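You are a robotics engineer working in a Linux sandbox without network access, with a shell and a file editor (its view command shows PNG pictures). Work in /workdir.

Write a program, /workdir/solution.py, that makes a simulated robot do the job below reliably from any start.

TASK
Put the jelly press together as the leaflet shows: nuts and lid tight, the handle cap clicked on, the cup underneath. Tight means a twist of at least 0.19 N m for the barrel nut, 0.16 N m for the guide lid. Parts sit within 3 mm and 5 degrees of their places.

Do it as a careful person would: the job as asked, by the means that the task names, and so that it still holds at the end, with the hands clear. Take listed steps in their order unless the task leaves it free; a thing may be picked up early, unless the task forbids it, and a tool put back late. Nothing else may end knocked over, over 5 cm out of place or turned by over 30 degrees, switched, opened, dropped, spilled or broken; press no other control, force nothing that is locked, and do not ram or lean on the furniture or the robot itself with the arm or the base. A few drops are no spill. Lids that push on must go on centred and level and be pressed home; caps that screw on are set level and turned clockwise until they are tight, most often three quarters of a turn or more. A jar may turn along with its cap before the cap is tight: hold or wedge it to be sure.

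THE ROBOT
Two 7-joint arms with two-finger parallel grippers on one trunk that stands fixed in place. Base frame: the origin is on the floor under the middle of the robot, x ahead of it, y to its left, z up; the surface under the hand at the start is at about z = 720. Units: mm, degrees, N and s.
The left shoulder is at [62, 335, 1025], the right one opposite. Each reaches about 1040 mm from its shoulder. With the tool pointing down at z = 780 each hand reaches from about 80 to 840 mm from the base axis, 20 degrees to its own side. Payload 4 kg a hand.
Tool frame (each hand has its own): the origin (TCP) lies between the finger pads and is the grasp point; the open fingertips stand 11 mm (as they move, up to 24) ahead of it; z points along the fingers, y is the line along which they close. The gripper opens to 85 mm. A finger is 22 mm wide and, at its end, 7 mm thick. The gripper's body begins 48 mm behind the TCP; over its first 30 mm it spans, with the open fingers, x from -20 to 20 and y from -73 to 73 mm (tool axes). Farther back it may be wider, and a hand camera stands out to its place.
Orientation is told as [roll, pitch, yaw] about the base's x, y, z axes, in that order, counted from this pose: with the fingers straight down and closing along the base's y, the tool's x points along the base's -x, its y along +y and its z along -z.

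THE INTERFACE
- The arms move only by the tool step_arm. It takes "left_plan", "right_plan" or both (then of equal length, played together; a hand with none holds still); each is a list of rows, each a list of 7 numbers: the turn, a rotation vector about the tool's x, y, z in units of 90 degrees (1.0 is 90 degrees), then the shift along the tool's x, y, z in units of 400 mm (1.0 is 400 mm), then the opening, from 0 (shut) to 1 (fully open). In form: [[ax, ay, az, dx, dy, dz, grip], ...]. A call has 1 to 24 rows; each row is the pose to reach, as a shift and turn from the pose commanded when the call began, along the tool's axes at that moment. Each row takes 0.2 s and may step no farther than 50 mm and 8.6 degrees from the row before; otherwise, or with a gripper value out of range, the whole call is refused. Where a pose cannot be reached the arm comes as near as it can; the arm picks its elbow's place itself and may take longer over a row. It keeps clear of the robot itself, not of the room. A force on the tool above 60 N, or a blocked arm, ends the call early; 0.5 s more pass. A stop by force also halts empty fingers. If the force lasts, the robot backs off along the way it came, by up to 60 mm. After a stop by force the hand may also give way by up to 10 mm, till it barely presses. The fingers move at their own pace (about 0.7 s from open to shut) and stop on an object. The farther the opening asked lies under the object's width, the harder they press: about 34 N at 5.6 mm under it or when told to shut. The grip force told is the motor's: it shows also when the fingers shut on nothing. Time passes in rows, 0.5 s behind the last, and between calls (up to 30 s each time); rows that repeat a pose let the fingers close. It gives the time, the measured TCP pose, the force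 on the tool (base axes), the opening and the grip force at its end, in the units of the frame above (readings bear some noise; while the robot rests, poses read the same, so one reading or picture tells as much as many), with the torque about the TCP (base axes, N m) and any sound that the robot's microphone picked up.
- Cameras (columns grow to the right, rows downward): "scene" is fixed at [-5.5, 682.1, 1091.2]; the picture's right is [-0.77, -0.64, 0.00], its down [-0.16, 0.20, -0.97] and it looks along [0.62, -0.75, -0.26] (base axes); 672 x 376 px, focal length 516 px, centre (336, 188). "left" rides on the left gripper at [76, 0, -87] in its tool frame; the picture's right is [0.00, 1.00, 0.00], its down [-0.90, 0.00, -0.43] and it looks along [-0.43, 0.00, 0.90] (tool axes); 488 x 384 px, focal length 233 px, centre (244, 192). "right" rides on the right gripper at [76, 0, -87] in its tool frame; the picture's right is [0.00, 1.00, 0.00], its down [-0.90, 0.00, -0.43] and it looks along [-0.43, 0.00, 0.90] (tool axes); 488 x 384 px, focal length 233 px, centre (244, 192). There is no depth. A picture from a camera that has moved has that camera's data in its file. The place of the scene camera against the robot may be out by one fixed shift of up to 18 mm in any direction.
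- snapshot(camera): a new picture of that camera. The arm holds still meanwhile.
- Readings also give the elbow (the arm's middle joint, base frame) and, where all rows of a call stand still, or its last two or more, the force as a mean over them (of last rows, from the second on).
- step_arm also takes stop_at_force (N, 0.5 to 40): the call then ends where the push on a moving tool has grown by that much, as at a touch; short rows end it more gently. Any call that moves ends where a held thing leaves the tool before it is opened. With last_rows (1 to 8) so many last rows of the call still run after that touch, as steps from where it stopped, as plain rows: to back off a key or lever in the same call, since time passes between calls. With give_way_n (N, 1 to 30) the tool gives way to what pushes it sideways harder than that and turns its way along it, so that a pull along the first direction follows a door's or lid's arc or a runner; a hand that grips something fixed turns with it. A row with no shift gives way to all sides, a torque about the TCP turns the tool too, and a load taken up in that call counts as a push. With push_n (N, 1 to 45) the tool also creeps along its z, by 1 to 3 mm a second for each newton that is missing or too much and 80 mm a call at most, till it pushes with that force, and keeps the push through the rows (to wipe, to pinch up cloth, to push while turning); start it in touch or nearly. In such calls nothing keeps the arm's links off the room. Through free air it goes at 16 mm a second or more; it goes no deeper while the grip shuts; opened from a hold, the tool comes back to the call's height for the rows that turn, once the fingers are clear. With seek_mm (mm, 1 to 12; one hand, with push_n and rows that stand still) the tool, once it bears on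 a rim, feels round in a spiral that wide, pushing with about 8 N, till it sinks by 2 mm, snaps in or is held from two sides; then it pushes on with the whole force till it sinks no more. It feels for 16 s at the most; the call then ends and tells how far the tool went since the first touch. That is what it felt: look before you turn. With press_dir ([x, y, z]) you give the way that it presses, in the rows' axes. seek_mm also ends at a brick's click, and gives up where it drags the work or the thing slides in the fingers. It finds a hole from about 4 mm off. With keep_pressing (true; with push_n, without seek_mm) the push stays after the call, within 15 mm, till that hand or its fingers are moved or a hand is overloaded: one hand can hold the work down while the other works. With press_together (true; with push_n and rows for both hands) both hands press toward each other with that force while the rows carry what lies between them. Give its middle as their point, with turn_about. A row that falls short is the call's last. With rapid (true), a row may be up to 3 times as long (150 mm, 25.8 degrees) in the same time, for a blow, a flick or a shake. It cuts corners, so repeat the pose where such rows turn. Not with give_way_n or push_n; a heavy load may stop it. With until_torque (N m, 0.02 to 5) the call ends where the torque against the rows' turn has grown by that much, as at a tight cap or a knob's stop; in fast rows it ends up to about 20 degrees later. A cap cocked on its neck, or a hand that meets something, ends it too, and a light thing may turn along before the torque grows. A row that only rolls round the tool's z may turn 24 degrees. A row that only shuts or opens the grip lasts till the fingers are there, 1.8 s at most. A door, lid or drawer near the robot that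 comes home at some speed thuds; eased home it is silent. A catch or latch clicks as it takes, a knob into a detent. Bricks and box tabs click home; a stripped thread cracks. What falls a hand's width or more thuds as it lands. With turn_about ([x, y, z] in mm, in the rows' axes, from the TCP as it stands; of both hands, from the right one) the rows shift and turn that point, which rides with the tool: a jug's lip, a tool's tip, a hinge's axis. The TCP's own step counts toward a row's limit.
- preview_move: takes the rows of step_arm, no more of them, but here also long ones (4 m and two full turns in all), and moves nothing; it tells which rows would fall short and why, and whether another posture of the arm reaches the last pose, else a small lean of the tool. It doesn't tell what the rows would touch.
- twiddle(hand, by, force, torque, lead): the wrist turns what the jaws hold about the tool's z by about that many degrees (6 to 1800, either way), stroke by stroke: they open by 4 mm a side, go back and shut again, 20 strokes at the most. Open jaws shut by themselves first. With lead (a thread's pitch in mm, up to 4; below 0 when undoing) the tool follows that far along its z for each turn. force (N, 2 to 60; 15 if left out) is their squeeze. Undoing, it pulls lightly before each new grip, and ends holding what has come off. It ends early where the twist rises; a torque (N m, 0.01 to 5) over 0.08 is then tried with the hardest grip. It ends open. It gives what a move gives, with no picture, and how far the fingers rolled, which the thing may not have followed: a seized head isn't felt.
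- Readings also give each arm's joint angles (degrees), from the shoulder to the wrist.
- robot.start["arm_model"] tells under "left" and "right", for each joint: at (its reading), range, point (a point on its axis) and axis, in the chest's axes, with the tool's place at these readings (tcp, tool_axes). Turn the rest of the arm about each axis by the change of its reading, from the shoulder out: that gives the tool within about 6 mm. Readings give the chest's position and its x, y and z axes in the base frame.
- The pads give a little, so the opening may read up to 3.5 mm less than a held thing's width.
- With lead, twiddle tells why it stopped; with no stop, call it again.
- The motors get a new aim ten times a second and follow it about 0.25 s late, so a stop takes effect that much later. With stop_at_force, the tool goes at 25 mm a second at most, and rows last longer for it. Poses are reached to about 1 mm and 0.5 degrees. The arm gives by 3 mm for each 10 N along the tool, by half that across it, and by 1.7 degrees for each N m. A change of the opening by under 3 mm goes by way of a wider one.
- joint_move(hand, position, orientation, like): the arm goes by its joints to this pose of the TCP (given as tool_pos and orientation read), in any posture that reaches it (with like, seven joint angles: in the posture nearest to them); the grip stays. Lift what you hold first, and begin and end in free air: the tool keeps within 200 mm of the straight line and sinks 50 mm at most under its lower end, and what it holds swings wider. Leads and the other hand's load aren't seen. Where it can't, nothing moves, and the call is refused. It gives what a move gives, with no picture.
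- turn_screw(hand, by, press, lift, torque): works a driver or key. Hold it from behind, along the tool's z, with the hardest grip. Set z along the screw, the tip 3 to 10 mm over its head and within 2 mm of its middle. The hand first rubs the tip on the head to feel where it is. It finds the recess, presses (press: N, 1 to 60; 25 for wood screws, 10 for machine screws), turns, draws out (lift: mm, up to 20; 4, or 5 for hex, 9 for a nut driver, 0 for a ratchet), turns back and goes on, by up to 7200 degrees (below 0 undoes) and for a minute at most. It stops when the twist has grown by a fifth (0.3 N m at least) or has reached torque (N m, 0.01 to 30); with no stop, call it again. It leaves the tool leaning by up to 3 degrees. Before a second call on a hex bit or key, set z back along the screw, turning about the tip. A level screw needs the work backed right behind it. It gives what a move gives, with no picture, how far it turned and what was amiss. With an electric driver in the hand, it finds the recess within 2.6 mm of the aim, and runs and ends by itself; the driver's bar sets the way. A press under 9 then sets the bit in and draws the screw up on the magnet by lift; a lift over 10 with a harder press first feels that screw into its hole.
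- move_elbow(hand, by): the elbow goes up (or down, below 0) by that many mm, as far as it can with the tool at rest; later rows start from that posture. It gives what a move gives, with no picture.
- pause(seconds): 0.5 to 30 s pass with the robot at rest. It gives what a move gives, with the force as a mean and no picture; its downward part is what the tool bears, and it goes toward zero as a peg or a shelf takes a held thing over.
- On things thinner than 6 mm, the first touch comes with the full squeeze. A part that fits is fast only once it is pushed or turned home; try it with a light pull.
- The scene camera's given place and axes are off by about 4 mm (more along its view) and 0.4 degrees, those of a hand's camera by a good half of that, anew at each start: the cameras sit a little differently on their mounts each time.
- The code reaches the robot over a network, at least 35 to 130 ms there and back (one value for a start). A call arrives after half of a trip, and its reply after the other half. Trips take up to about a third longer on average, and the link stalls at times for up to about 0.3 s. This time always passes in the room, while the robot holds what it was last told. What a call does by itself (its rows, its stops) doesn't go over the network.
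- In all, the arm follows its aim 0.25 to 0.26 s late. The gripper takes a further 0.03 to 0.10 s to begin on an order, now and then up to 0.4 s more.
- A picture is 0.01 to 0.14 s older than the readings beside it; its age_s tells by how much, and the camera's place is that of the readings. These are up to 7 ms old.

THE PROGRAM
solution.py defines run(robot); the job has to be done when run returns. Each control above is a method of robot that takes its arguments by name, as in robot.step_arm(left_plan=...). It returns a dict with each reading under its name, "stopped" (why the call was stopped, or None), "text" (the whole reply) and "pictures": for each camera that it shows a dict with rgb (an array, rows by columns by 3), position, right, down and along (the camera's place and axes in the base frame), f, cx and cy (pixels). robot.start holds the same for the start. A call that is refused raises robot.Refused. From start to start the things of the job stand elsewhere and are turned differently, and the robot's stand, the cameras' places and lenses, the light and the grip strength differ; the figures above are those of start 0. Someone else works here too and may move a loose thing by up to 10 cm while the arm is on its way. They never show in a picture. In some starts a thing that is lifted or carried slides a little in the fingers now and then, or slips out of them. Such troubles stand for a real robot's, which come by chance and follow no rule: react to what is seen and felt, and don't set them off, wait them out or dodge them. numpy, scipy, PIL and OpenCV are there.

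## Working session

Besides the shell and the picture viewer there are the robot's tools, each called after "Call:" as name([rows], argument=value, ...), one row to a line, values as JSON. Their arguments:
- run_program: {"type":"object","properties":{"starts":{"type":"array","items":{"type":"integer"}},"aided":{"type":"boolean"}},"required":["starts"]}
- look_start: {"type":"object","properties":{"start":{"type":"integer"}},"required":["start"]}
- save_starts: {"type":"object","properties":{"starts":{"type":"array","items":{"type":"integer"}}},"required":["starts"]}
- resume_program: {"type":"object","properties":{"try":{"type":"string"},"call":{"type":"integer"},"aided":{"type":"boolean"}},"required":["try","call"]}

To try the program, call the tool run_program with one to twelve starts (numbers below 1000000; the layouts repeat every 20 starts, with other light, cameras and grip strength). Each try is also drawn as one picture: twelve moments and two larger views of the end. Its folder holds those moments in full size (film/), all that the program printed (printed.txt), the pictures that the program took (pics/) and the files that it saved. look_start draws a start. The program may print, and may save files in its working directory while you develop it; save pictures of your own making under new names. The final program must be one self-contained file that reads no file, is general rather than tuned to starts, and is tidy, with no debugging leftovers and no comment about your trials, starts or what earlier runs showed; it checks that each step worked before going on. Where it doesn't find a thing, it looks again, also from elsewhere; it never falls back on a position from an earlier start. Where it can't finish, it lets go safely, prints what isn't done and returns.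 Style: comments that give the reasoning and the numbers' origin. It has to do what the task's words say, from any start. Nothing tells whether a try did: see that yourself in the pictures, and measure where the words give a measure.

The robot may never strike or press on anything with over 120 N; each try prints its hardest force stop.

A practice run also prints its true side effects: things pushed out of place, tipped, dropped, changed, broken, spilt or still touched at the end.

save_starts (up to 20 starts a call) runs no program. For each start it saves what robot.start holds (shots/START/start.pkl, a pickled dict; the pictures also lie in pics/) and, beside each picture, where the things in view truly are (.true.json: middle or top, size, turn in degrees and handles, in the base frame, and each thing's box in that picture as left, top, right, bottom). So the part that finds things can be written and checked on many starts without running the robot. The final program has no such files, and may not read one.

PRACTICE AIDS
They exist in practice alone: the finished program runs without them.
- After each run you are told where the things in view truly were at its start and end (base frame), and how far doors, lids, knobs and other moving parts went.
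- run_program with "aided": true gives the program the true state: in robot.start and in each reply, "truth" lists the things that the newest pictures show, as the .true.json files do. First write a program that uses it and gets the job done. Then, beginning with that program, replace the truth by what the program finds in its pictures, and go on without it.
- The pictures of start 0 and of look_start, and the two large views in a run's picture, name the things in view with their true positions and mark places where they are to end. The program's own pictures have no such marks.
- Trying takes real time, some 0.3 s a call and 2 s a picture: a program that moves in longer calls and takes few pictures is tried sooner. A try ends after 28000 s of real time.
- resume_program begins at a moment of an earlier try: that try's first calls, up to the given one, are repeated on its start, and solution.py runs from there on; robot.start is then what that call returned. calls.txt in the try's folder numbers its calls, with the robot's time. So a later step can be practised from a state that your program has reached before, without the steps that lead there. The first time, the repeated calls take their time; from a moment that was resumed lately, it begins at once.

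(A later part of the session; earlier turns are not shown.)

Call:
run_program(starts=[184,185,186,187,188,189,190,191])

```text
start 184: the program ran to its end; ended at 977 s after 550 calls; force stops 0; side effects: none; picture: runs/036_start184/film.png
truly, at the start (base frame, mm): press stand middle [450.0, 18.0, 779.0], turned -90.0 degrees; catch cup middle [282.0, -120.0, 741.0], turned 91.0 degrees; press barrel middle [489.0, 183.0, 750.0], turned 177.0 degrees; pierced basket middle [278.0, 202.0, 753.0], turned 161.0 degrees; plunger middle [449.0, -110.0, 784.0], turned -29.0 degrees; handle bar middle [289.0, 99.0, 727.0], turned -53.0 degrees; barrel nut middle [257.0, 14.0, 728.0], turned 165.0 degrees; barrel nut middle [302.0, 18.0, 728.0], turned -75.0 degrees; guide lid middle [579.0, -114.0, 736.0], turned 0.0 degrees; handle cap middle [205.0, 31.0, 728.0], turned 53.0 degrees; address label middle [568.0, 326.0, 795.0], turned -90.0 degrees; label feeder middle [601.0, 326.0, 757.0], turned -90.0 degrees; red tape gun middle [372.0, 323.0, 749.0], turned 2.0 degrees; brown carton right top flap middle [518.0, 496.0, 724.0], turned to -0.0 degrees (shut 90.0, open 0.0); leaflet middle [733.0, 27.0, 853.0], turned -89.0 degrees; brown carton back top flap middle [522.0, 526.0, 731.0], turned to 0.0 degrees (shut 90.0, open 0.0)
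truly, at the end (base frame, mm): press stand middle [450.0, 18.0, 779.0], turned -90.0 degrees; catch cup middle [414.0, 19.0, 755.0], turned -90.0 degrees; press barrel middle [440.0, 19.0, 822.0], turned 89.0 degrees; pierced basket middle [440.0, 18.0, 828.0], turned 134.0 degrees; plunger middle [440.0, 19.0, 862.0], turned -12.0 degrees; handle bar middle [440.0, 18.0, 910.0], turned -90.0 degrees; barrel nut middle [440.0, -47.0, 830.0], turned 139.0 degrees; barrel nut middle [440.0, 83.0, 830.0], turned -96.0 degrees; guide lid middle [440.0, 19.0, 858.0], turned 31.0 degrees; handle cap middle [440.0, 19.0, 925.0], turned 22.0 degrees; address label middle [568.0, 326.0, 795.0], turned -90.0 degrees; brown carton back wall middle [397.0, 526.0, 731.0], turned to 178.0 degrees (shut 90.0, open 0.0); brown carton back top flap middle [522.0, 526.0, 731.0], turned to 0.0 degrees (shut 90.0, open 0.0); red tape gun middle [372.0, 323.0, 749.0], turned 2.0 degrees; brown carton back bottom flap middle [272.0, 526.0, 731.0], turned to 0.0 degrees (shut 90.0, open 0.0); label feeder middle [601.0, 326.0, 757.0], turned -90.0 degrees
truly, parts that move: brown carton right top flap turns from 90 (shut) to 0 (open) degrees: -0 at the start, -0 to -0 on the way, -0 at the end; brown carton back top flap turns from 90 (shut) to 0 (open) degrees: 0 at the start, 0 to 0 on the way, 0 at the end; brown carton right wall turns from 90 (shut) to 0 (open) degrees: 2 at the start, 2 to 2 on the way, 2 at the end; brown carton back wall turns from 90 (shut) to 0 (open) degrees: 178 at the start, 178 to 178 on the way, 178 at the end; brown carton right bottom flap turns from 90 (shut) to 0 (open) degrees: -0 at the start, -0 to -0 on the way, -0 at the end; brown carton back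 bottom flap turns from 90 (shut) to 0 (open) degrees: 0 at the start, 0 to 0 on the way, 0 at the end; brown carton left wall turns from 90 (shut) to 0 (open) degrees: 2 at the start, 2 to 2 on the way, 2 at the end
the barrel is no longer where it was
the nut does not show in the fingers as it was taken
The press is put together.

start 185: the program ran to its end; ended at 875 s after 496 calls; force stops 0; side effects: none; picture: runs/036_start185/film.png
truly, at the start (base frame, mm): press stand middle [544.0, 57.0, 779.0], turned 179.0 degrees; catch cup middle [314.0, -35.0, 741.0], turned -4.0 degrees; press barrel middle [575.0, 223.0, 750.0], turned -27.0 degrees; pierced basket middle [378.0, 113.0, 753.0], turned 146.0 degrees; plunger middle [404.0, -53.0, 784.0], turned 56.0 degrees; handle bar middle [284.0, 91.0, 727.0], turned -94.0 degrees; barrel nut middle [355.0, 202.0, 728.0], turned 45.0 degrees; barrel nut middle [437.0, -119.0, 728.0], turned -57.0 degrees; guide lid middle [588.0, -83.0, 736.0], turned 35.0 degrees; handle cap middle [308.0, 229.0, 728.0], turned -38.0 degrees; address label middle [618.0, 376.0, 795.0], turned -90.0 degrees; red tape gun middle [421.0, 373.0, 749.0], turned 2.0 degrees; label feeder middle [651.0, 376.0, 757.0], turned -90.0 degrees; leaflet middle [777.0, 77.0, 853.0], turned -93.0 degrees; brown carton right wall middle [447.0, 546.0, 724.0], turned to 2.0 degrees (shut 90.0, open 0.0); brown carton right top flap middle [568.0, 546.0, 724.0], turned to -0.0 degrees (shut 90.0, open 0.0)
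truly, at the end (base frame, mm): press stand middle [544.0, 57.0, 779.0], turned 179.0 degrees; catch cup middle [545.0, 93.0, 755.0], turned 179.0 degrees; press barrel middle [544.0, 68.0, 822.0], turned -1.0 degrees; plunger middle [545.0, 68.0, 862.0], turned 74.0 degrees; handle bar middle [544.0, 67.0, 910.0], turned -1.0 degrees; barrel nut middle [479.0, 69.0, 830.0], turned -4.0 degrees; barrel nut middle [609.0, 66.0, 830.0], turned -68.0 degrees; guide lid middle [544.0, 68.0, 858.0], turned 59.0 degrees; handle cap middle [545.0, 68.0, 925.0], turned -57.0 degrees; red tape gun middle [421.0, 373.0, 749.0], turned 2.0 degrees; address label middle [618.0, 376.0, 795.0], turned -90.0 degrees; brown carton right wall middle [447.0, 546.0, 724.0], turned to 2.0 degrees (shut 90.0, open 0.0); brown carton back wall middle [447.0, 576.0, 731.0], turned to 178.0 degrees (shut 90.0, open 0.0); brown carton back bottom flap middle [321.0, 576.0, 731.0], turned to 0.0 degrees (shut 90.0, open 0.0); brown carton back top flap middle [572.0, 576.0, 731.0], turned to 0.0 degrees (shut 90.0, open 0.0); label feeder middle [651.0, 376.0, 757.0], turned -90.0 degrees
truly, parts that move: brown carton right wall turns from 90 (shut) to 0 (open) degrees: 2 at the start, 2 to 2 on the way, 2 at the end; brown carton right top flap turns from 90 (shut) to 0 (open) degrees: -0 at the start, -0 to -0 on the way, -0 at the end; brown carton back wall turns from 90 (shut) to 0 (open) degrees: 178 at the start, 178 to 178 on the way, 178 at the end; brown carton right bottom flap turns from 90 (shut) to 0 (open) degrees: -0 at the start, -0 to -0 on the way, -0 at the end; brown carton back bottom flap turns from 90 (shut) to 0 (open) degrees: 0 at the start, 0 to 0 on the way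, 0 at the end; brown carton back top flap turns from 90 (shut) to 0 (open) degrees: 0 at the start, 0 to 0 on the way, 0 at the end
carrying the nut: stopped in row 13 (left hand): the held thing left the tool; the commanded pose is now the measured one
The press is put together.

start 186: the program ran to its end; ended at 765 s after 453 calls; force stops 0; side effects: none; picture: runs/036_start186/film.png
truly, at the start (base frame, mm): press stand middle [539.0, 11.0, 779.0], turned -97.0 degrees; catch cup middle [360.0, -147.0, 741.0], turned -94.0 degrees; press barrel middle [548.0, 176.0, 750.0], turned -19.0 degrees; pierced basket middle [345.0, 26.0, 753.0], turned -166.0 degrees; plunger middle [473.0, -158.0, 784.0], turned -12.0 degrees; handle bar middle [351.0, 193.0, 727.0], turned -125.0 degrees; barrel nut middle [387.0, 98.0, 728.0], turned -39.0 degrees; barrel nut middle [314.0, 94.0, 728.0], turned 88.0 degrees; guide lid middle [554.0, -142.0, 736.0], turned -65.0 degrees; handle cap middle [269.0, 167.0, 728.0], turned -164.0 degrees; address label middle [618.0, 326.0, 795.0], turned -90.0 degrees; red tape gun middle [421.0, 323.0, 749.0], turned 2.0 degrees; label feeder middle [651.0, 326.0, 757.0], turned -90.0 degrees; leaflet middle [761.0, 32.0, 853.0], turned -89.0 degrees; brown carton right top flap middle [568.0, 496.0, 724.0], turned to -0.0 degrees (shut 90.0, open 0.0); brown carton right wall middle [447.0, 496.0, 724.0], turned to 2.0 degrees (shut 90.0, open 0.0)
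truly, at the end (base frame, mm): press stand middle [539.0, 11.0, 779.0], turned -97.0 degrees; catch cup middle [503.0, 14.0, 755.0], turned -97.0 degrees; press barrel middle [529.0, 11.0, 822.0], turned -98.0 degrees; plunger middle [529.0, 12.0, 862.0], turned 13.0 degrees; handle bar middle [528.0, 11.0, 910.0], turned -97.0 degrees; barrel nut middle [537.0, 76.0, 830.0], turned -66.0 degrees; barrel nut middle [521.0, -53.0, 830.0], turned 64.0 degrees; guide lid middle [529.0, 11.0, 858.0], turned -39.0 degrees; handle cap middle [529.0, 12.0, 925.0], turned 164.0 degrees; red tape gun middle [421.0, 323.0, 749.0], turned 2.0 degrees; address label middle [618.0, 326.0, 795.0], turned -90.0 degrees; brown carton back top flap middle [572.0, 526.0, 731.0], turned to 0.0 degrees (shut 90.0, open 0.0); label feeder middle [651.0, 326.0, 757.0], turned -90.0 degrees
truly, parts that move: brown carton right top flap turns from 90 (shut) to 0 (open) degrees: -0 at the start, -0 to -0 on the way, -0 at the end; brown carton right wall turns from 90 (shut) to 0 (open) degrees: 2 at the start, 2 to 2 on the way, 2 at the end; brown carton back wall turns from 90 (shut) to 0 (open) degrees: 178 at the start, 178 to 178 on the way, 178 at the end; brown carton back bottom flap turns from 90 (shut) to 0 (open) degrees: 0 at the start, 0 to 0 on the way, 0 at the end; brown carton right bottom flap turns from 90 (shut) to 0 (open) degrees: -0 at the start, -0 to -0 on the way, -0 at the end; brown carton back top flap turns from 90 (shut) to 0 (open) degrees: 0 at the start, 0 to 0 on the way, 0 at the end
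The press is put together.

start 187: the program ran to its end; ended at 784 s after 474 calls; force stops 0; side effects: none; picture: runs/036_start187/film.png
truly, at the start (base frame, mm): press stand middle [500.0, 18.0, 779.0], turned -90.0 degrees; catch cup middle [330.0, -124.0, 741.0], turned 126.0 degrees; press barrel middle [534.0, 182.0, 750.0], turned 154.0 degrees; pierced basket middle [334.0, 170.0, 753.0], turned -30.0 degrees; plunger middle [494.0, -154.0, 784.0], turned 76.0 degrees; handle bar middle [351.0, -7.0, 727.0], turned 25.0 degrees; barrel nut middle [360.0, 79.0, 728.0], turned -25.0 degrees; barrel nut middle [419.0, 185.0, 728.0], turned 60.0 degrees; guide lid middle [576.0, -155.0, 736.0], turned 85.0 degrees; handle cap middle [420.0, -172.0, 728.0], turned -33.0 degrees; address label middle [618.0, 326.0, 795.0], turned -90.0 degrees; red tape gun middle [421.0, 323.0, 749.0], turned 2.0 degrees; label feeder middle [651.0, 326.0, 757.0], turned -90.0 degrees; leaflet middle [738.0, 31.0, 853.0], turned -93.0 degrees; brown carton right wall middle [447.0, 496.0, 724.0], turned to 2.0 degrees (shut 90.0, open 0.0); brown carton right top flap middle [568.0, 496.0, 724.0], turned to -0.0 degrees (shut 90.0, open 0.0)
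truly, at the end (base frame, mm): press stand middle [500.0, 19.0, 779.0], turned -90.0 degrees; catch cup middle [463.0, 19.0, 755.0], turned -90.0 degrees; press barrel middle [489.0, 18.0, 822.0], turned 90.0 degrees; plunger middle [489.0, 18.0, 862.0], turned 95.0 degrees; handle bar middle [489.0, 19.0, 910.0], turned 90.0 degrees; barrel nut middle [490.0, -46.0, 830.0], turned -63.0 degrees; barrel nut middle [490.0, 84.0, 830.0], turned 22.0 degrees; guide lid middle [489.0, 18.0, 858.0], turned 115.0 degrees; handle cap middle [489.0, 18.0, 925.0], turned -21.0 degrees; brown carton back wall middle [447.0, 526.0, 731.0], turned to 178.0 degrees (shut 90.0, open 0.0); brown carton right wall middle [447.0, 496.0, 724.0], turned to 2.0 degrees (shut 90.0, open 0.0); red tape gun middle [421.0, 323.0, 749.0], turned 2.0 degrees; address label middle [618.0, 326.0, 795.0], turned -90.0 degrees; brown carton back bottom flap middle [321.0, 526.0, 731.0], turned to 0.0 degrees (shut 90.0, open 0.0); brown carton back top flap middle [572.0, 526.0, 731.0], turned to 0.0 degrees (shut 90.0, open 0.0); label feeder middle [651.0, 326.0, 757.0], turned -90.0 degrees
truly, parts that move: brown carton right wall turns from 90 (shut) to 0 (open) degrees: 2 at the start, 2 to 2 on the way, 2 at the end; brown carton right top flap turns from 90 (shut) to 0 (open) degrees: -0 at the start, -0 to -0 on the way, -0 at the end; brown carton back wall turns from 90 (shut) to 0 (open) degrees: 178 at the start, 178 to 178 on the way, 178 at the end; brown carton back bottom flap turns from 90 (shut) to 0 (open) degrees: 0 at the start, 0 to 0 on the way, 0 at the end; brown carton right bottom flap turns from 90 (shut) to 0 (open) degrees: -0 at the start, -0 to -0 on the way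, -0 at the end; brown carton back top flap turns from 90 (shut) to 0 (open) degrees: 0 at the start, 0 to 0 on the way, 0 at the end
The press is put together.

start 188: the program ran to its end; ended at 775 s after 477 calls; force stops 0; side effects: none; picture: runs/036_start188/film.png
truly, at the start (base frame, mm): press stand middle [450.0, 68.0, 779.0], turned -90.0 degrees; catch cup middle [296.0, -53.0, 741.0], turned 153.0 degrees; press barrel middle [514.0, 214.0, 750.0], turned 6.0 degrees; pierced basket middle [353.0, 238.0, 753.0], turned -129.0 degrees; plunger middle [384.0, -107.0, 784.0], turned -11.0 degrees; handle bar middle [218.0, -26.0, 727.0], turned -92.0 degrees; barrel nut middle [259.0, 152.0, 728.0], turned -61.0 degrees; barrel nut middle [566.0, -39.0, 728.0], turned 127.0 degrees; guide lid middle [489.0, -87.0, 736.0], turned -162.0 degrees; handle cap middle [329.0, 81.0, 728.0], turned 101.0 degrees; address label middle [568.0, 376.0, 795.0], turned -90.0 degrees; red tape gun middle [372.0, 373.0, 749.0], turned 2.0 degrees; label feeder middle [601.0, 376.0, 757.0], turned -90.0 degrees; leaflet middle [719.0, 81.0, 853.0], turned -92.0 degrees
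truly, at the end (base frame, mm): press stand middle [450.0, 68.0, 779.0], turned -90.0 degrees; catch cup middle [414.0, 67.0, 755.0], turned -90.0 degrees; press barrel middle [440.0, 67.0, 822.0], turned -90.0 degrees; pierced basket middle [440.0, 67.0, 828.0], turned -140.0 degrees; plunger middle [440.0, 67.0, 862.0], turned 1.0 degrees; handle bar middle [440.0, 68.0, 910.0], turned -90.0 degrees; barrel nut middle [440.0, 133.0, 830.0], turned -98.0 degrees; barrel nut middle [440.0, 3.0, 830.0], turned 112.0 degrees; guide lid middle [440.0, 67.0, 858.0], turned -151.0 degrees; handle cap middle [440.0, 67.0, 925.0], turned 91.0 degrees; address label middle [568.0, 376.0, 795.0], turned -90.0 degrees; red tape gun middle [372.0, 373.0, 749.0], turned 2.0 degrees; brown carton back wall middle [397.0, 576.0, 731.0], turned to 178.0 degrees (shut 90.0, open 0.0); brown carton back top flap middle [522.0, 576.0, 731.0], turned to 0.0 degrees (shut 90.0, open 0.0); label feeder middle [601.0, 376.0, 757.0], turned -90.0 degrees
truly, parts that move: brown carton right top flap turns from 90 (shut) to 0 (open) degrees: -0 at the start, -0 to -0 on the way, -0 at the end; brown carton right wall turns from 90 (shut) to 0 (open) degrees: 2 at the start, 2 to 2 on the way, 2 at the end; brown carton back top flap turns from 90 (shut) to 0 (open) degrees: 0 at the start, 0 to 0 on the way, 0 at the end; brown carton back wall turns from 90 (shut) to 0 (open) degrees: 178 at the start, 178 to 178 on the way, 178 at the end; brown carton right bottom flap turns from 90 (shut) to 0 (open) degrees: -0 at the start, -0 to -0 on the way, -0 at the end; brown carton back bottom flap turns from 90 (shut) to 0 (open) degrees: 0 at the start, 0 to 0 on the way, 0 at the end
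The press is put together.

start 189: the program ran to its end; ended at 792 s after 493 calls; force stops 0; side effects: none; picture: runs/036_start189/film.png
truly, at the start (base frame, mm): press stand middle [504.0, 134.0, 779.0], turned -79.0 degrees; catch cup middle [334.0, -18.0, 741.0], turned -128.0 degrees; press barrel middle [474.0, 289.0, 750.0], turned 0.0 degrees; pierced basket middle [316.0, 317.0, 753.0], turned -85.0 degrees; plunger middle [436.0, -23.0, 784.0], turned 164.0 degrees; handle bar middle [361.0, 106.0, 727.0], turned -76.0 degrees; barrel nut middle [630.0, 102.0, 728.0], turned 0.0 degrees; barrel nut middle [320.0, 241.0, 728.0], turned 155.0 degrees; guide lid middle [573.0, -34.0, 736.0], turned -69.0 degrees; handle cap middle [361.0, 189.0, 728.0], turned 127.0 degrees; address label middle [618.0, 426.0, 795.0], turned -90.0 degrees; red tape gun middle [422.0, 423.0, 749.0], turned 2.0 degrees; label feeder middle [651.0, 426.0, 757.0], turned -90.0 degrees; brown carton right wall middle [447.0, 596.0, 724.0], turned to 2.0 degrees (shut 90.0, open 0.0); brown carton back wall middle [447.0, 626.0, 731.0], turned to 178.0 degrees (shut 90.0, open 0.0); brown carton right bottom flap middle [326.0, 596.0, 724.0], turned to -0.0 degrees (shut 90.0, open 0.0)
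truly, at the end (base frame, mm): press stand middle [504.0, 135.0, 779.0], turned -79.0 degrees; catch cup middle [468.0, 128.0, 755.0], turned -79.0 degrees; press barrel middle [493.0, 133.0, 822.0], turned -79.0 degrees; plunger middle [494.0, 132.0, 862.0], turned -168.0 degrees; handle bar middle [493.0, 133.0, 910.0], turned -79.0 degrees; barrel nut middle [506.0, 69.0, 830.0], turned -24.0 degrees; barrel nut middle [482.0, 197.0, 830.0], turned 131.0 degrees; guide lid middle [493.0, 133.0, 858.0], turned -64.0 degrees; handle cap middle [494.0, 132.0, 925.0], turned 127.0 degrees; red tape gun middle [422.0, 423.0, 749.0], turned 2.0 degrees; address label middle [618.0, 426.0, 795.0], turned -90.0 degrees; brown carton right wall middle [447.0, 596.0, 724.0], turned to 2.0 degrees (shut 90.0, open 0.0); brown carton back wall middle [447.0, 626.0, 731.0], turned to 178.0 degrees (shut 90.0, open 0.0); label feeder middle [651.0, 426.0, 757.0], turned -90.0 degrees; brown carton right bottom flap middle [326.0, 596.0, 724.0], turned to -0.0 degrees (shut 90.0, open 0.0); brown carton back bottom flap middle [322.0, 626.0, 731.0], turned to 0.0 degrees (shut 90.0, open 0.0)
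truly, parts that move: brown carton right wall turns from 90 (shut) to 0 (open) degrees: 2 at the start, 2 to 2 on the way, 2 at the end; brown carton back wall turns from 90 (shut) to 0 (open) degrees: 178 at the start, 178 to 178 on the way, 178 at the end; brown carton right bottom flap turns from 90 (shut) to 0 (open) degrees: -0 at the start, -0 to -0 on the way, -0 at the end; brown carton right top flap turns from 90 (shut) to 0 (open) degrees: -0 at the start, -0 to -0 on the way, -0 at the end; brown carton back bottom flap turns from 90 (shut) to 0 (open) degrees: 0 at the start, 0 to 0 on the way, 0 at the end
The press is put together.

start 190: the program ran to its end; ended at 792 s after 452 calls; force stops 0; side effects: none; picture: runs/036_start190/film.png
truly, at the start (base frame, mm): press stand middle [561.0, -26.0, 779.0], turned -93.0 degrees; catch cup middle [358.0, -179.0, 741.0], turned 153.0 degrees; press barrel middle [548.0, 135.0, 750.0], turned 5.0 degrees; pierced basket middle [407.0, 88.0, 753.0], turned -110.0 degrees; plunger middle [450.0, -219.0, 784.0], turned -37.0 degrees; handle bar middle [343.0, -52.0, 727.0], turned -87.0 degrees; barrel nut middle [656.0, -198.0, 728.0], turned -21.0 degrees; barrel nut middle [561.0, -148.0, 728.0], turned -4.0 degrees; guide lid middle [554.0, -211.0, 736.0], turned 170.0 degrees; handle cap middle [398.0, 161.0, 728.0], turned 134.0 degrees; red tape gun middle [472.0, 273.0, 749.0], turned 2.0 degrees; address label middle [668.0, 276.0, 795.0], turned -90.0 degrees; label feeder middle [701.0, 276.0, 757.0], turned -90.0 degrees
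truly, at the end (base frame, mm): press stand middle [561.0, -26.0, 779.0], turned -93.0 degrees; catch cup middle [525.0, -23.0, 755.0], turned -93.0 degrees; press barrel middle [551.0, -25.0, 822.0], turned -93.0 degrees; pierced basket middle [551.0, -25.0, 828.0], turned -124.0 degrees; plunger middle [551.0, -24.0, 862.0], turned -22.0 degrees; handle bar middle [552.0, -25.0, 910.0], turned -93.0 degrees; barrel nut middle [547.0, -90.0, 830.0], turned -40.0 degrees; barrel nut middle [554.0, 40.0, 830.0], turned -5.0 degrees; guide lid middle [551.0, -25.0, 858.0], turned -162.0 degrees; handle cap middle [551.0, -24.0, 925.0], turned 99.0 degrees; brown carton back wall middle [497.0, 476.0, 731.0], turned to 178.0 degrees (shut 90.0, open 0.0); brown carton back bottom flap middle [372.0, 476.0, 731.0], turned to 0.0 degrees (shut 90.0, open 0.0); brown carton right wall middle [497.0, 446.0, 724.0], turned to 2.0 degrees (shut 90.0, open 0.0); brown carton right bottom flap middle [376.0, 446.0, 724.0], turned to -0.0 degrees (shut 90.0, open 0.0); brown carton front bottom flap middle [372.0, 616.0, 722.0], turned to 0.0 degrees (shut 90.0, open 0.0); red tape gun middle [472.0, 273.0, 749.0], turned 2.0 degrees
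truly, parts that move: brown carton right bottom flap turns from 90 (shut) to 0 (open) degrees: -0 at the start, -0 to -0 on the way, -0 at the end; brown carton right wall turns from 90 (shut) to 0 (open) degrees: 2 at the start, 2 to 2 on the way, 2 at the end; brown carton back top flap turns from 90 (shut) to 0 (open) degrees: 0 at the start, 0 to 0 on the way, 0 at the end; brown carton back wall turns from 90 (shut) to 0 (open) degrees: 178 at the start, 178 to 178 on the way, 178 at the end; brown carton back bottom flap turns from 90 (shut) to 0 (open) degrees: 0 at the start, 0 to 0 on the way, 0 at the end; brown carton front bottom flap turns from 90 (shut) to 0 (open) degrees: 0 at the start, 0 to 0 on the way, 0 at the end; brown carton left wall turns from 90 (shut) to 0 (open) degrees: 2 at the start, 2 to 2 on the way, 2 at the end; brown carton right top flap turns from 90 (shut) to 0 (open) degrees: -0 at the start, -0 to -0 on the way, -0 at the end
The press is put together.

start 191: the program ran to its end; ended at 815 s after 485 calls; force stops 0; side effects: none; picture: runs/036_start191/film.png
truly, at the start (base frame, mm): press stand middle [584.0, 99.0, 779.0], turned -90.0 degrees; catch cup middle [436.0, -40.0, 741.0], turned 33.0 degrees; press barrel middle [588.0, -42.0, 750.0], turned -6.0 degrees; pierced basket middle [454.0, 175.0, 753.0], turned 178.0 degrees; plunger middle [733.0, -14.0, 784.0], turned 27.0 degrees; handle bar middle [558.0, 267.0, 727.0], turned 9.0 degrees; barrel nut middle [397.0, 139.0, 728.0], turned -67.0 degrees; barrel nut middle [644.0, 305.0, 728.0], turned 174.0 degrees; guide lid middle [668.0, 234.0, 736.0], turned -96.0 degrees; handle cap middle [477.0, 238.0, 728.0], turned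 -141.0 degrees; red tape gun middle [521.0, 423.0, 749.0], turned 2.0 degrees; address label middle [718.0, 426.0, 795.0], turned -90.0 degrees; label feeder middle [751.0, 426.0, 757.0], turned -90.0 degrees
truly, at the end (base frame, mm): press stand middle [584.0, 99.0, 779.0], turned -90.0 degrees; catch cup middle [548.0, 99.0, 755.0], turned -90.0 degrees; press barrel middle [574.0, 99.0, 822.0], turned -89.0 degrees; plunger middle [574.0, 99.0, 862.0], turned 39.0 degrees; handle bar middle [574.0, 98.0, 910.0], turned -90.0 degrees; barrel nut middle [574.0, 34.0, 830.0], turned -105.0 degrees; barrel nut middle [574.0, 164.0, 830.0], turned 140.0 degrees; guide lid middle [574.0, 99.0, 858.0], turned -106.0 degrees; handle cap middle [574.0, 99.0, 926.0], turned -150.0 degrees; red tape gun middle [521.0, 423.0, 749.0], turned 2.0 degrees; brown carton back wall middle [547.0, 626.0, 731.0], turned to 178.0 degrees (shut 90.0, open 0.0); address label middle [718.0, 426.0, 795.0], turned -90.0 degrees; brown carton back top flap middle [672.0, 626.0, 731.0], turned to 0.0 degrees (shut 90.0, open 0.0)
truly, parts that move: brown carton right bottom flap turns from 90 (shut) to 0 (open) degrees: -0 at the start, -0 to -0 on the way, -0 at the end; brown carton right wall turns from 90 (shut) to 0 (open) degrees: 2 at the start, 2 to 2 on the way, 2 at the end; brown carton back bottom flap turns from 90 (shut) to 0 (open) degrees: 0 at the start, 0 to 0 on the way, 0 at the end; brown carton back wall turns from 90 (shut) to 0 (open) degrees: 178 at the start, 178 to 178 on the way, 178 at the end; brown carton right top flap turns from 90 (shut) to 0 (open) degrees: -0 at the start, -0 to -0 on the way, -0 at the end; brown carton back top flap turns from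 90 (shut) to 0 (open) degrees: 0 at the start, 0 to 0 on the way, 0 at the end
The press is put together.
```

```bash
cd /workdir && cmp solution.py runs/036_start191/solution.py && echo "same file as ran"; python3 - <<'E'
import glob, numpy as np
from PIL import Image, ImageDraw
W=Image.new('RGB',(504*3,282*3))
for i,s in enumerate(range(184,192)):
    im=Image.open(sorted(glob.glob(f'runs/036_start{s}/film/*.png'))[-1]).convert('RGB').resize((504,282),Image.LANCZOS)
    ImageDraw.Draw(im).text((4,4),str(s),fill=(255,255,0)); W.paste(im,(504*(i%3),282*(i//3)))
W.save('view/ends036.png')
D={184:((450,18,-90),(414,19,-90),(440,19,89),(440,18,-90),[(440,-47),(440,83)]),
185:((544,57,179),(545,93,179),(544,68,-1),(544,67,-1),[(479,69),(609,66)]),
186:((539,11,-97),(503,14,-97),(529,11,-98),(528,11,-97),[(537,76),(521,-53)]),
187:((500,19,-90),(463,19,-90),(489,18,90),(489,19,90),[(490,-46),(490,84)]),
188:((450,68,-90),(414,67,-90),(440,67,-90),(440,68,-90),[(440,133),(440,3)]),
189:((504,135,-79),(468,128,-79),(493,133,-79),(493,133,-79),[(506,69),(482,197)]),
190:((561,-26,-93),(525,-23,-93),(551,-25,-93),(552,-25,-93),[(547,-90),(554,40)]),
191:((584,99,-90),(548,99,-90),(574,99,-89),(574,98,-90),[(574,34),(574,164)])}
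for s,(st,cup,bar,hb,nuts) in D.items():
    t=np.radians(st[2]); R=np.array([[np.cos(t),-np.sin(t)],[np.sin(t),np.cos(t)]])
    L=lambda p:(R.T@(np.array(p[:2])-st[:2])).round(1)
    print(s,'cup',L(cup),cup[2]-st[2],'barrel',L(bar),(bar[2]-st[2]+90)%180-90,'bar',L(hb),(hb[2]-st[2]+90)%180-90,'nuts',L(nuts[0]),L(nuts[1]))
E
grep -H -v "put together" runs/035_*/printed.txt runs/036_*/printed.txt | cut -c1-130
```

```text
same file as ran
184 cup [ -1. -36.] 0 barrel [ -1. -10.] -1 bar [ -0. -10.] 0 nuts [ 65. -10.] [-65. -10.]
185 cup [ -0.4 -36. ] 0 barrel [  0.2 -11. ] 0 bar [  0.2 -10. ] 0 nuts [ 65.2 -10.9] [-64.8 -10.1]
186 cup [  1.4 -36.1] 0 barrel [ 1.2 -9.9] -1 bar [  1.3 -10.9] 0 nuts [-64.3  -9.9] [ 65.7 -10.1]
187 cup [ -0. -37.] 0 barrel [  1. -11.] 0 bar [ -0. -11.] 0 nuts [ 65. -10.] [-65. -10.]
188 cup [  1. -36.] 0 barrel [  1. -10.] 0 bar [ -0. -10.] 0 nuts [-65. -10.] [ 65. -10.]
189 cup [  0.  -36.7] 0 barrel [ -0.1 -11.2] 0 bar [ -0.1 -11.2] 0 nuts [ 65.2 -10.6] [-65.1  -9.8]
190 cup [ -1.1 -36.1] 0 barrel [ -0.5 -10. ] 0 bar [-0.5 -9. ] 0 nuts [ 64.6 -10.6] [-65.5 -10.4]
191 cup [ -0. -36.] 0 barrel [ -0. -10.] 1 bar [  1. -10.] 0 nuts [ 65. -10.] [-65. -10.]
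runs/035_start175/printed.txt:carrying the barrel: stopped in row 7 (left hand): the held thing left the tool; the commanded pose 
runs/035_start177/printed.txt:the nut is no longer where it was
runs/035_start178/printed.txt:carrying the barrel: stopped in row 3 (left hand): the held thing left the tool; the commanded pose 
runs/035_start178/printed.txt:carrying the barrel: stopped in row 2 (left hand): the held thing left the tool; the commanded pose 
runs/035_start178/printed.txt:carrying the bar: stopped in row 10 (right hand): the held thing left the tool; the commanded pose i
runs/035_start179/printed.txt:the barrel is no longer where it was
runs/035_start179/printed.txt:the barrel stays 16 mm above its seat
runs/035_start179/printed.txt:carrying the basket: stopped in row 7 (left hand): the held thing left the tool; the commanded pose 
runs/035_start179/printed.txt:carrying the cup: stopped in row 20 (right hand): the held thing left the tool; the commanded pose i
runs/035_start181/printed.txt:the lid is no longer where it was
runs/036_start184/printed.txt:the barrel is no longer where it was
runs/036_start184/printed.txt:the nut does not show in the fingers as it was taken
runs/036_start185/printed.txt:carrying the nut: stopped in row 13 (left hand): the held thing left the tool; the commanded pose is
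```

View /workdir/view/ends036.png

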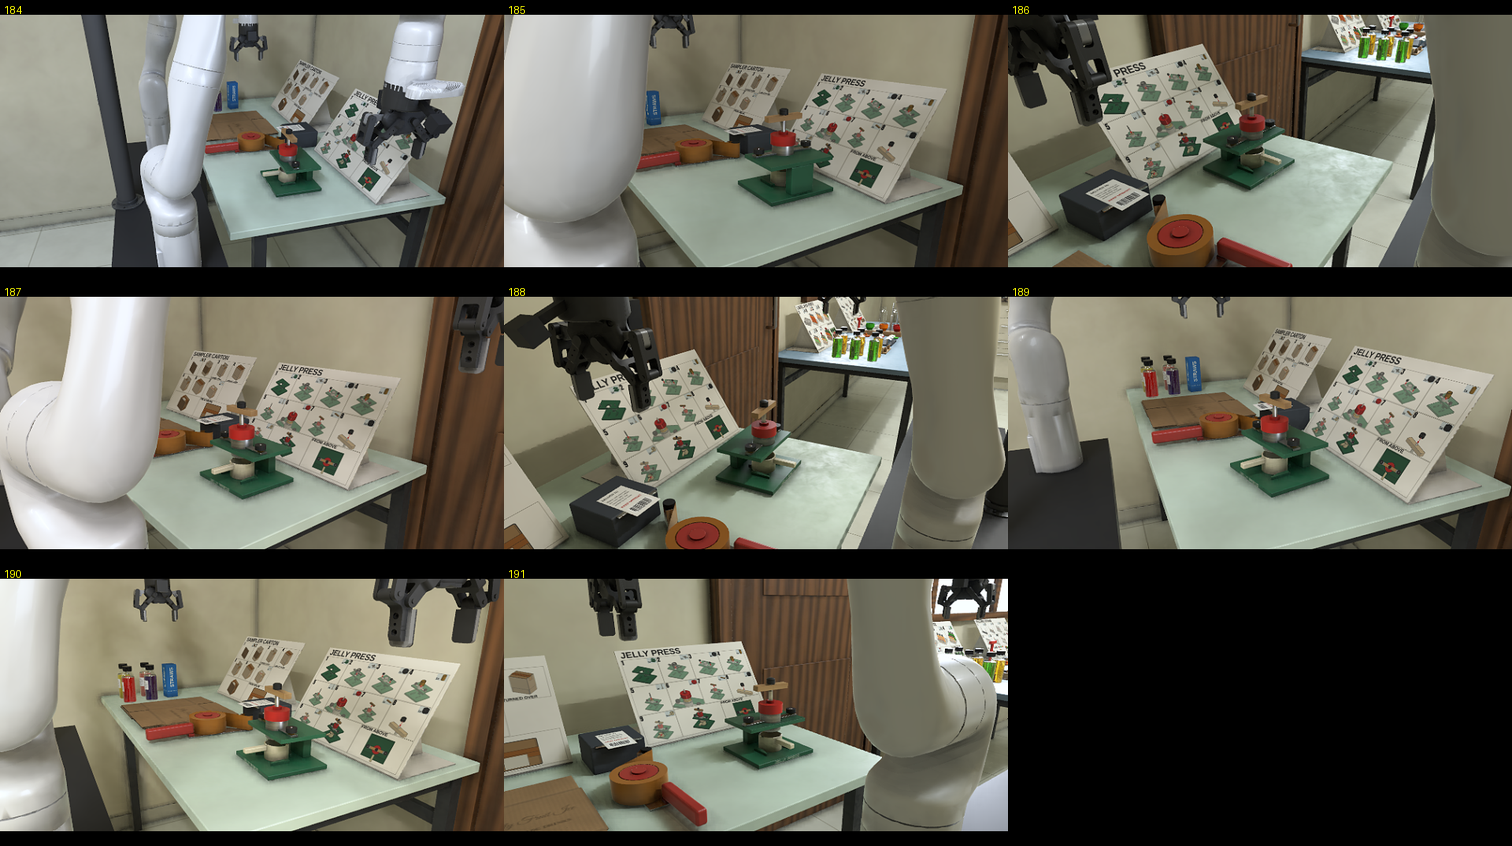

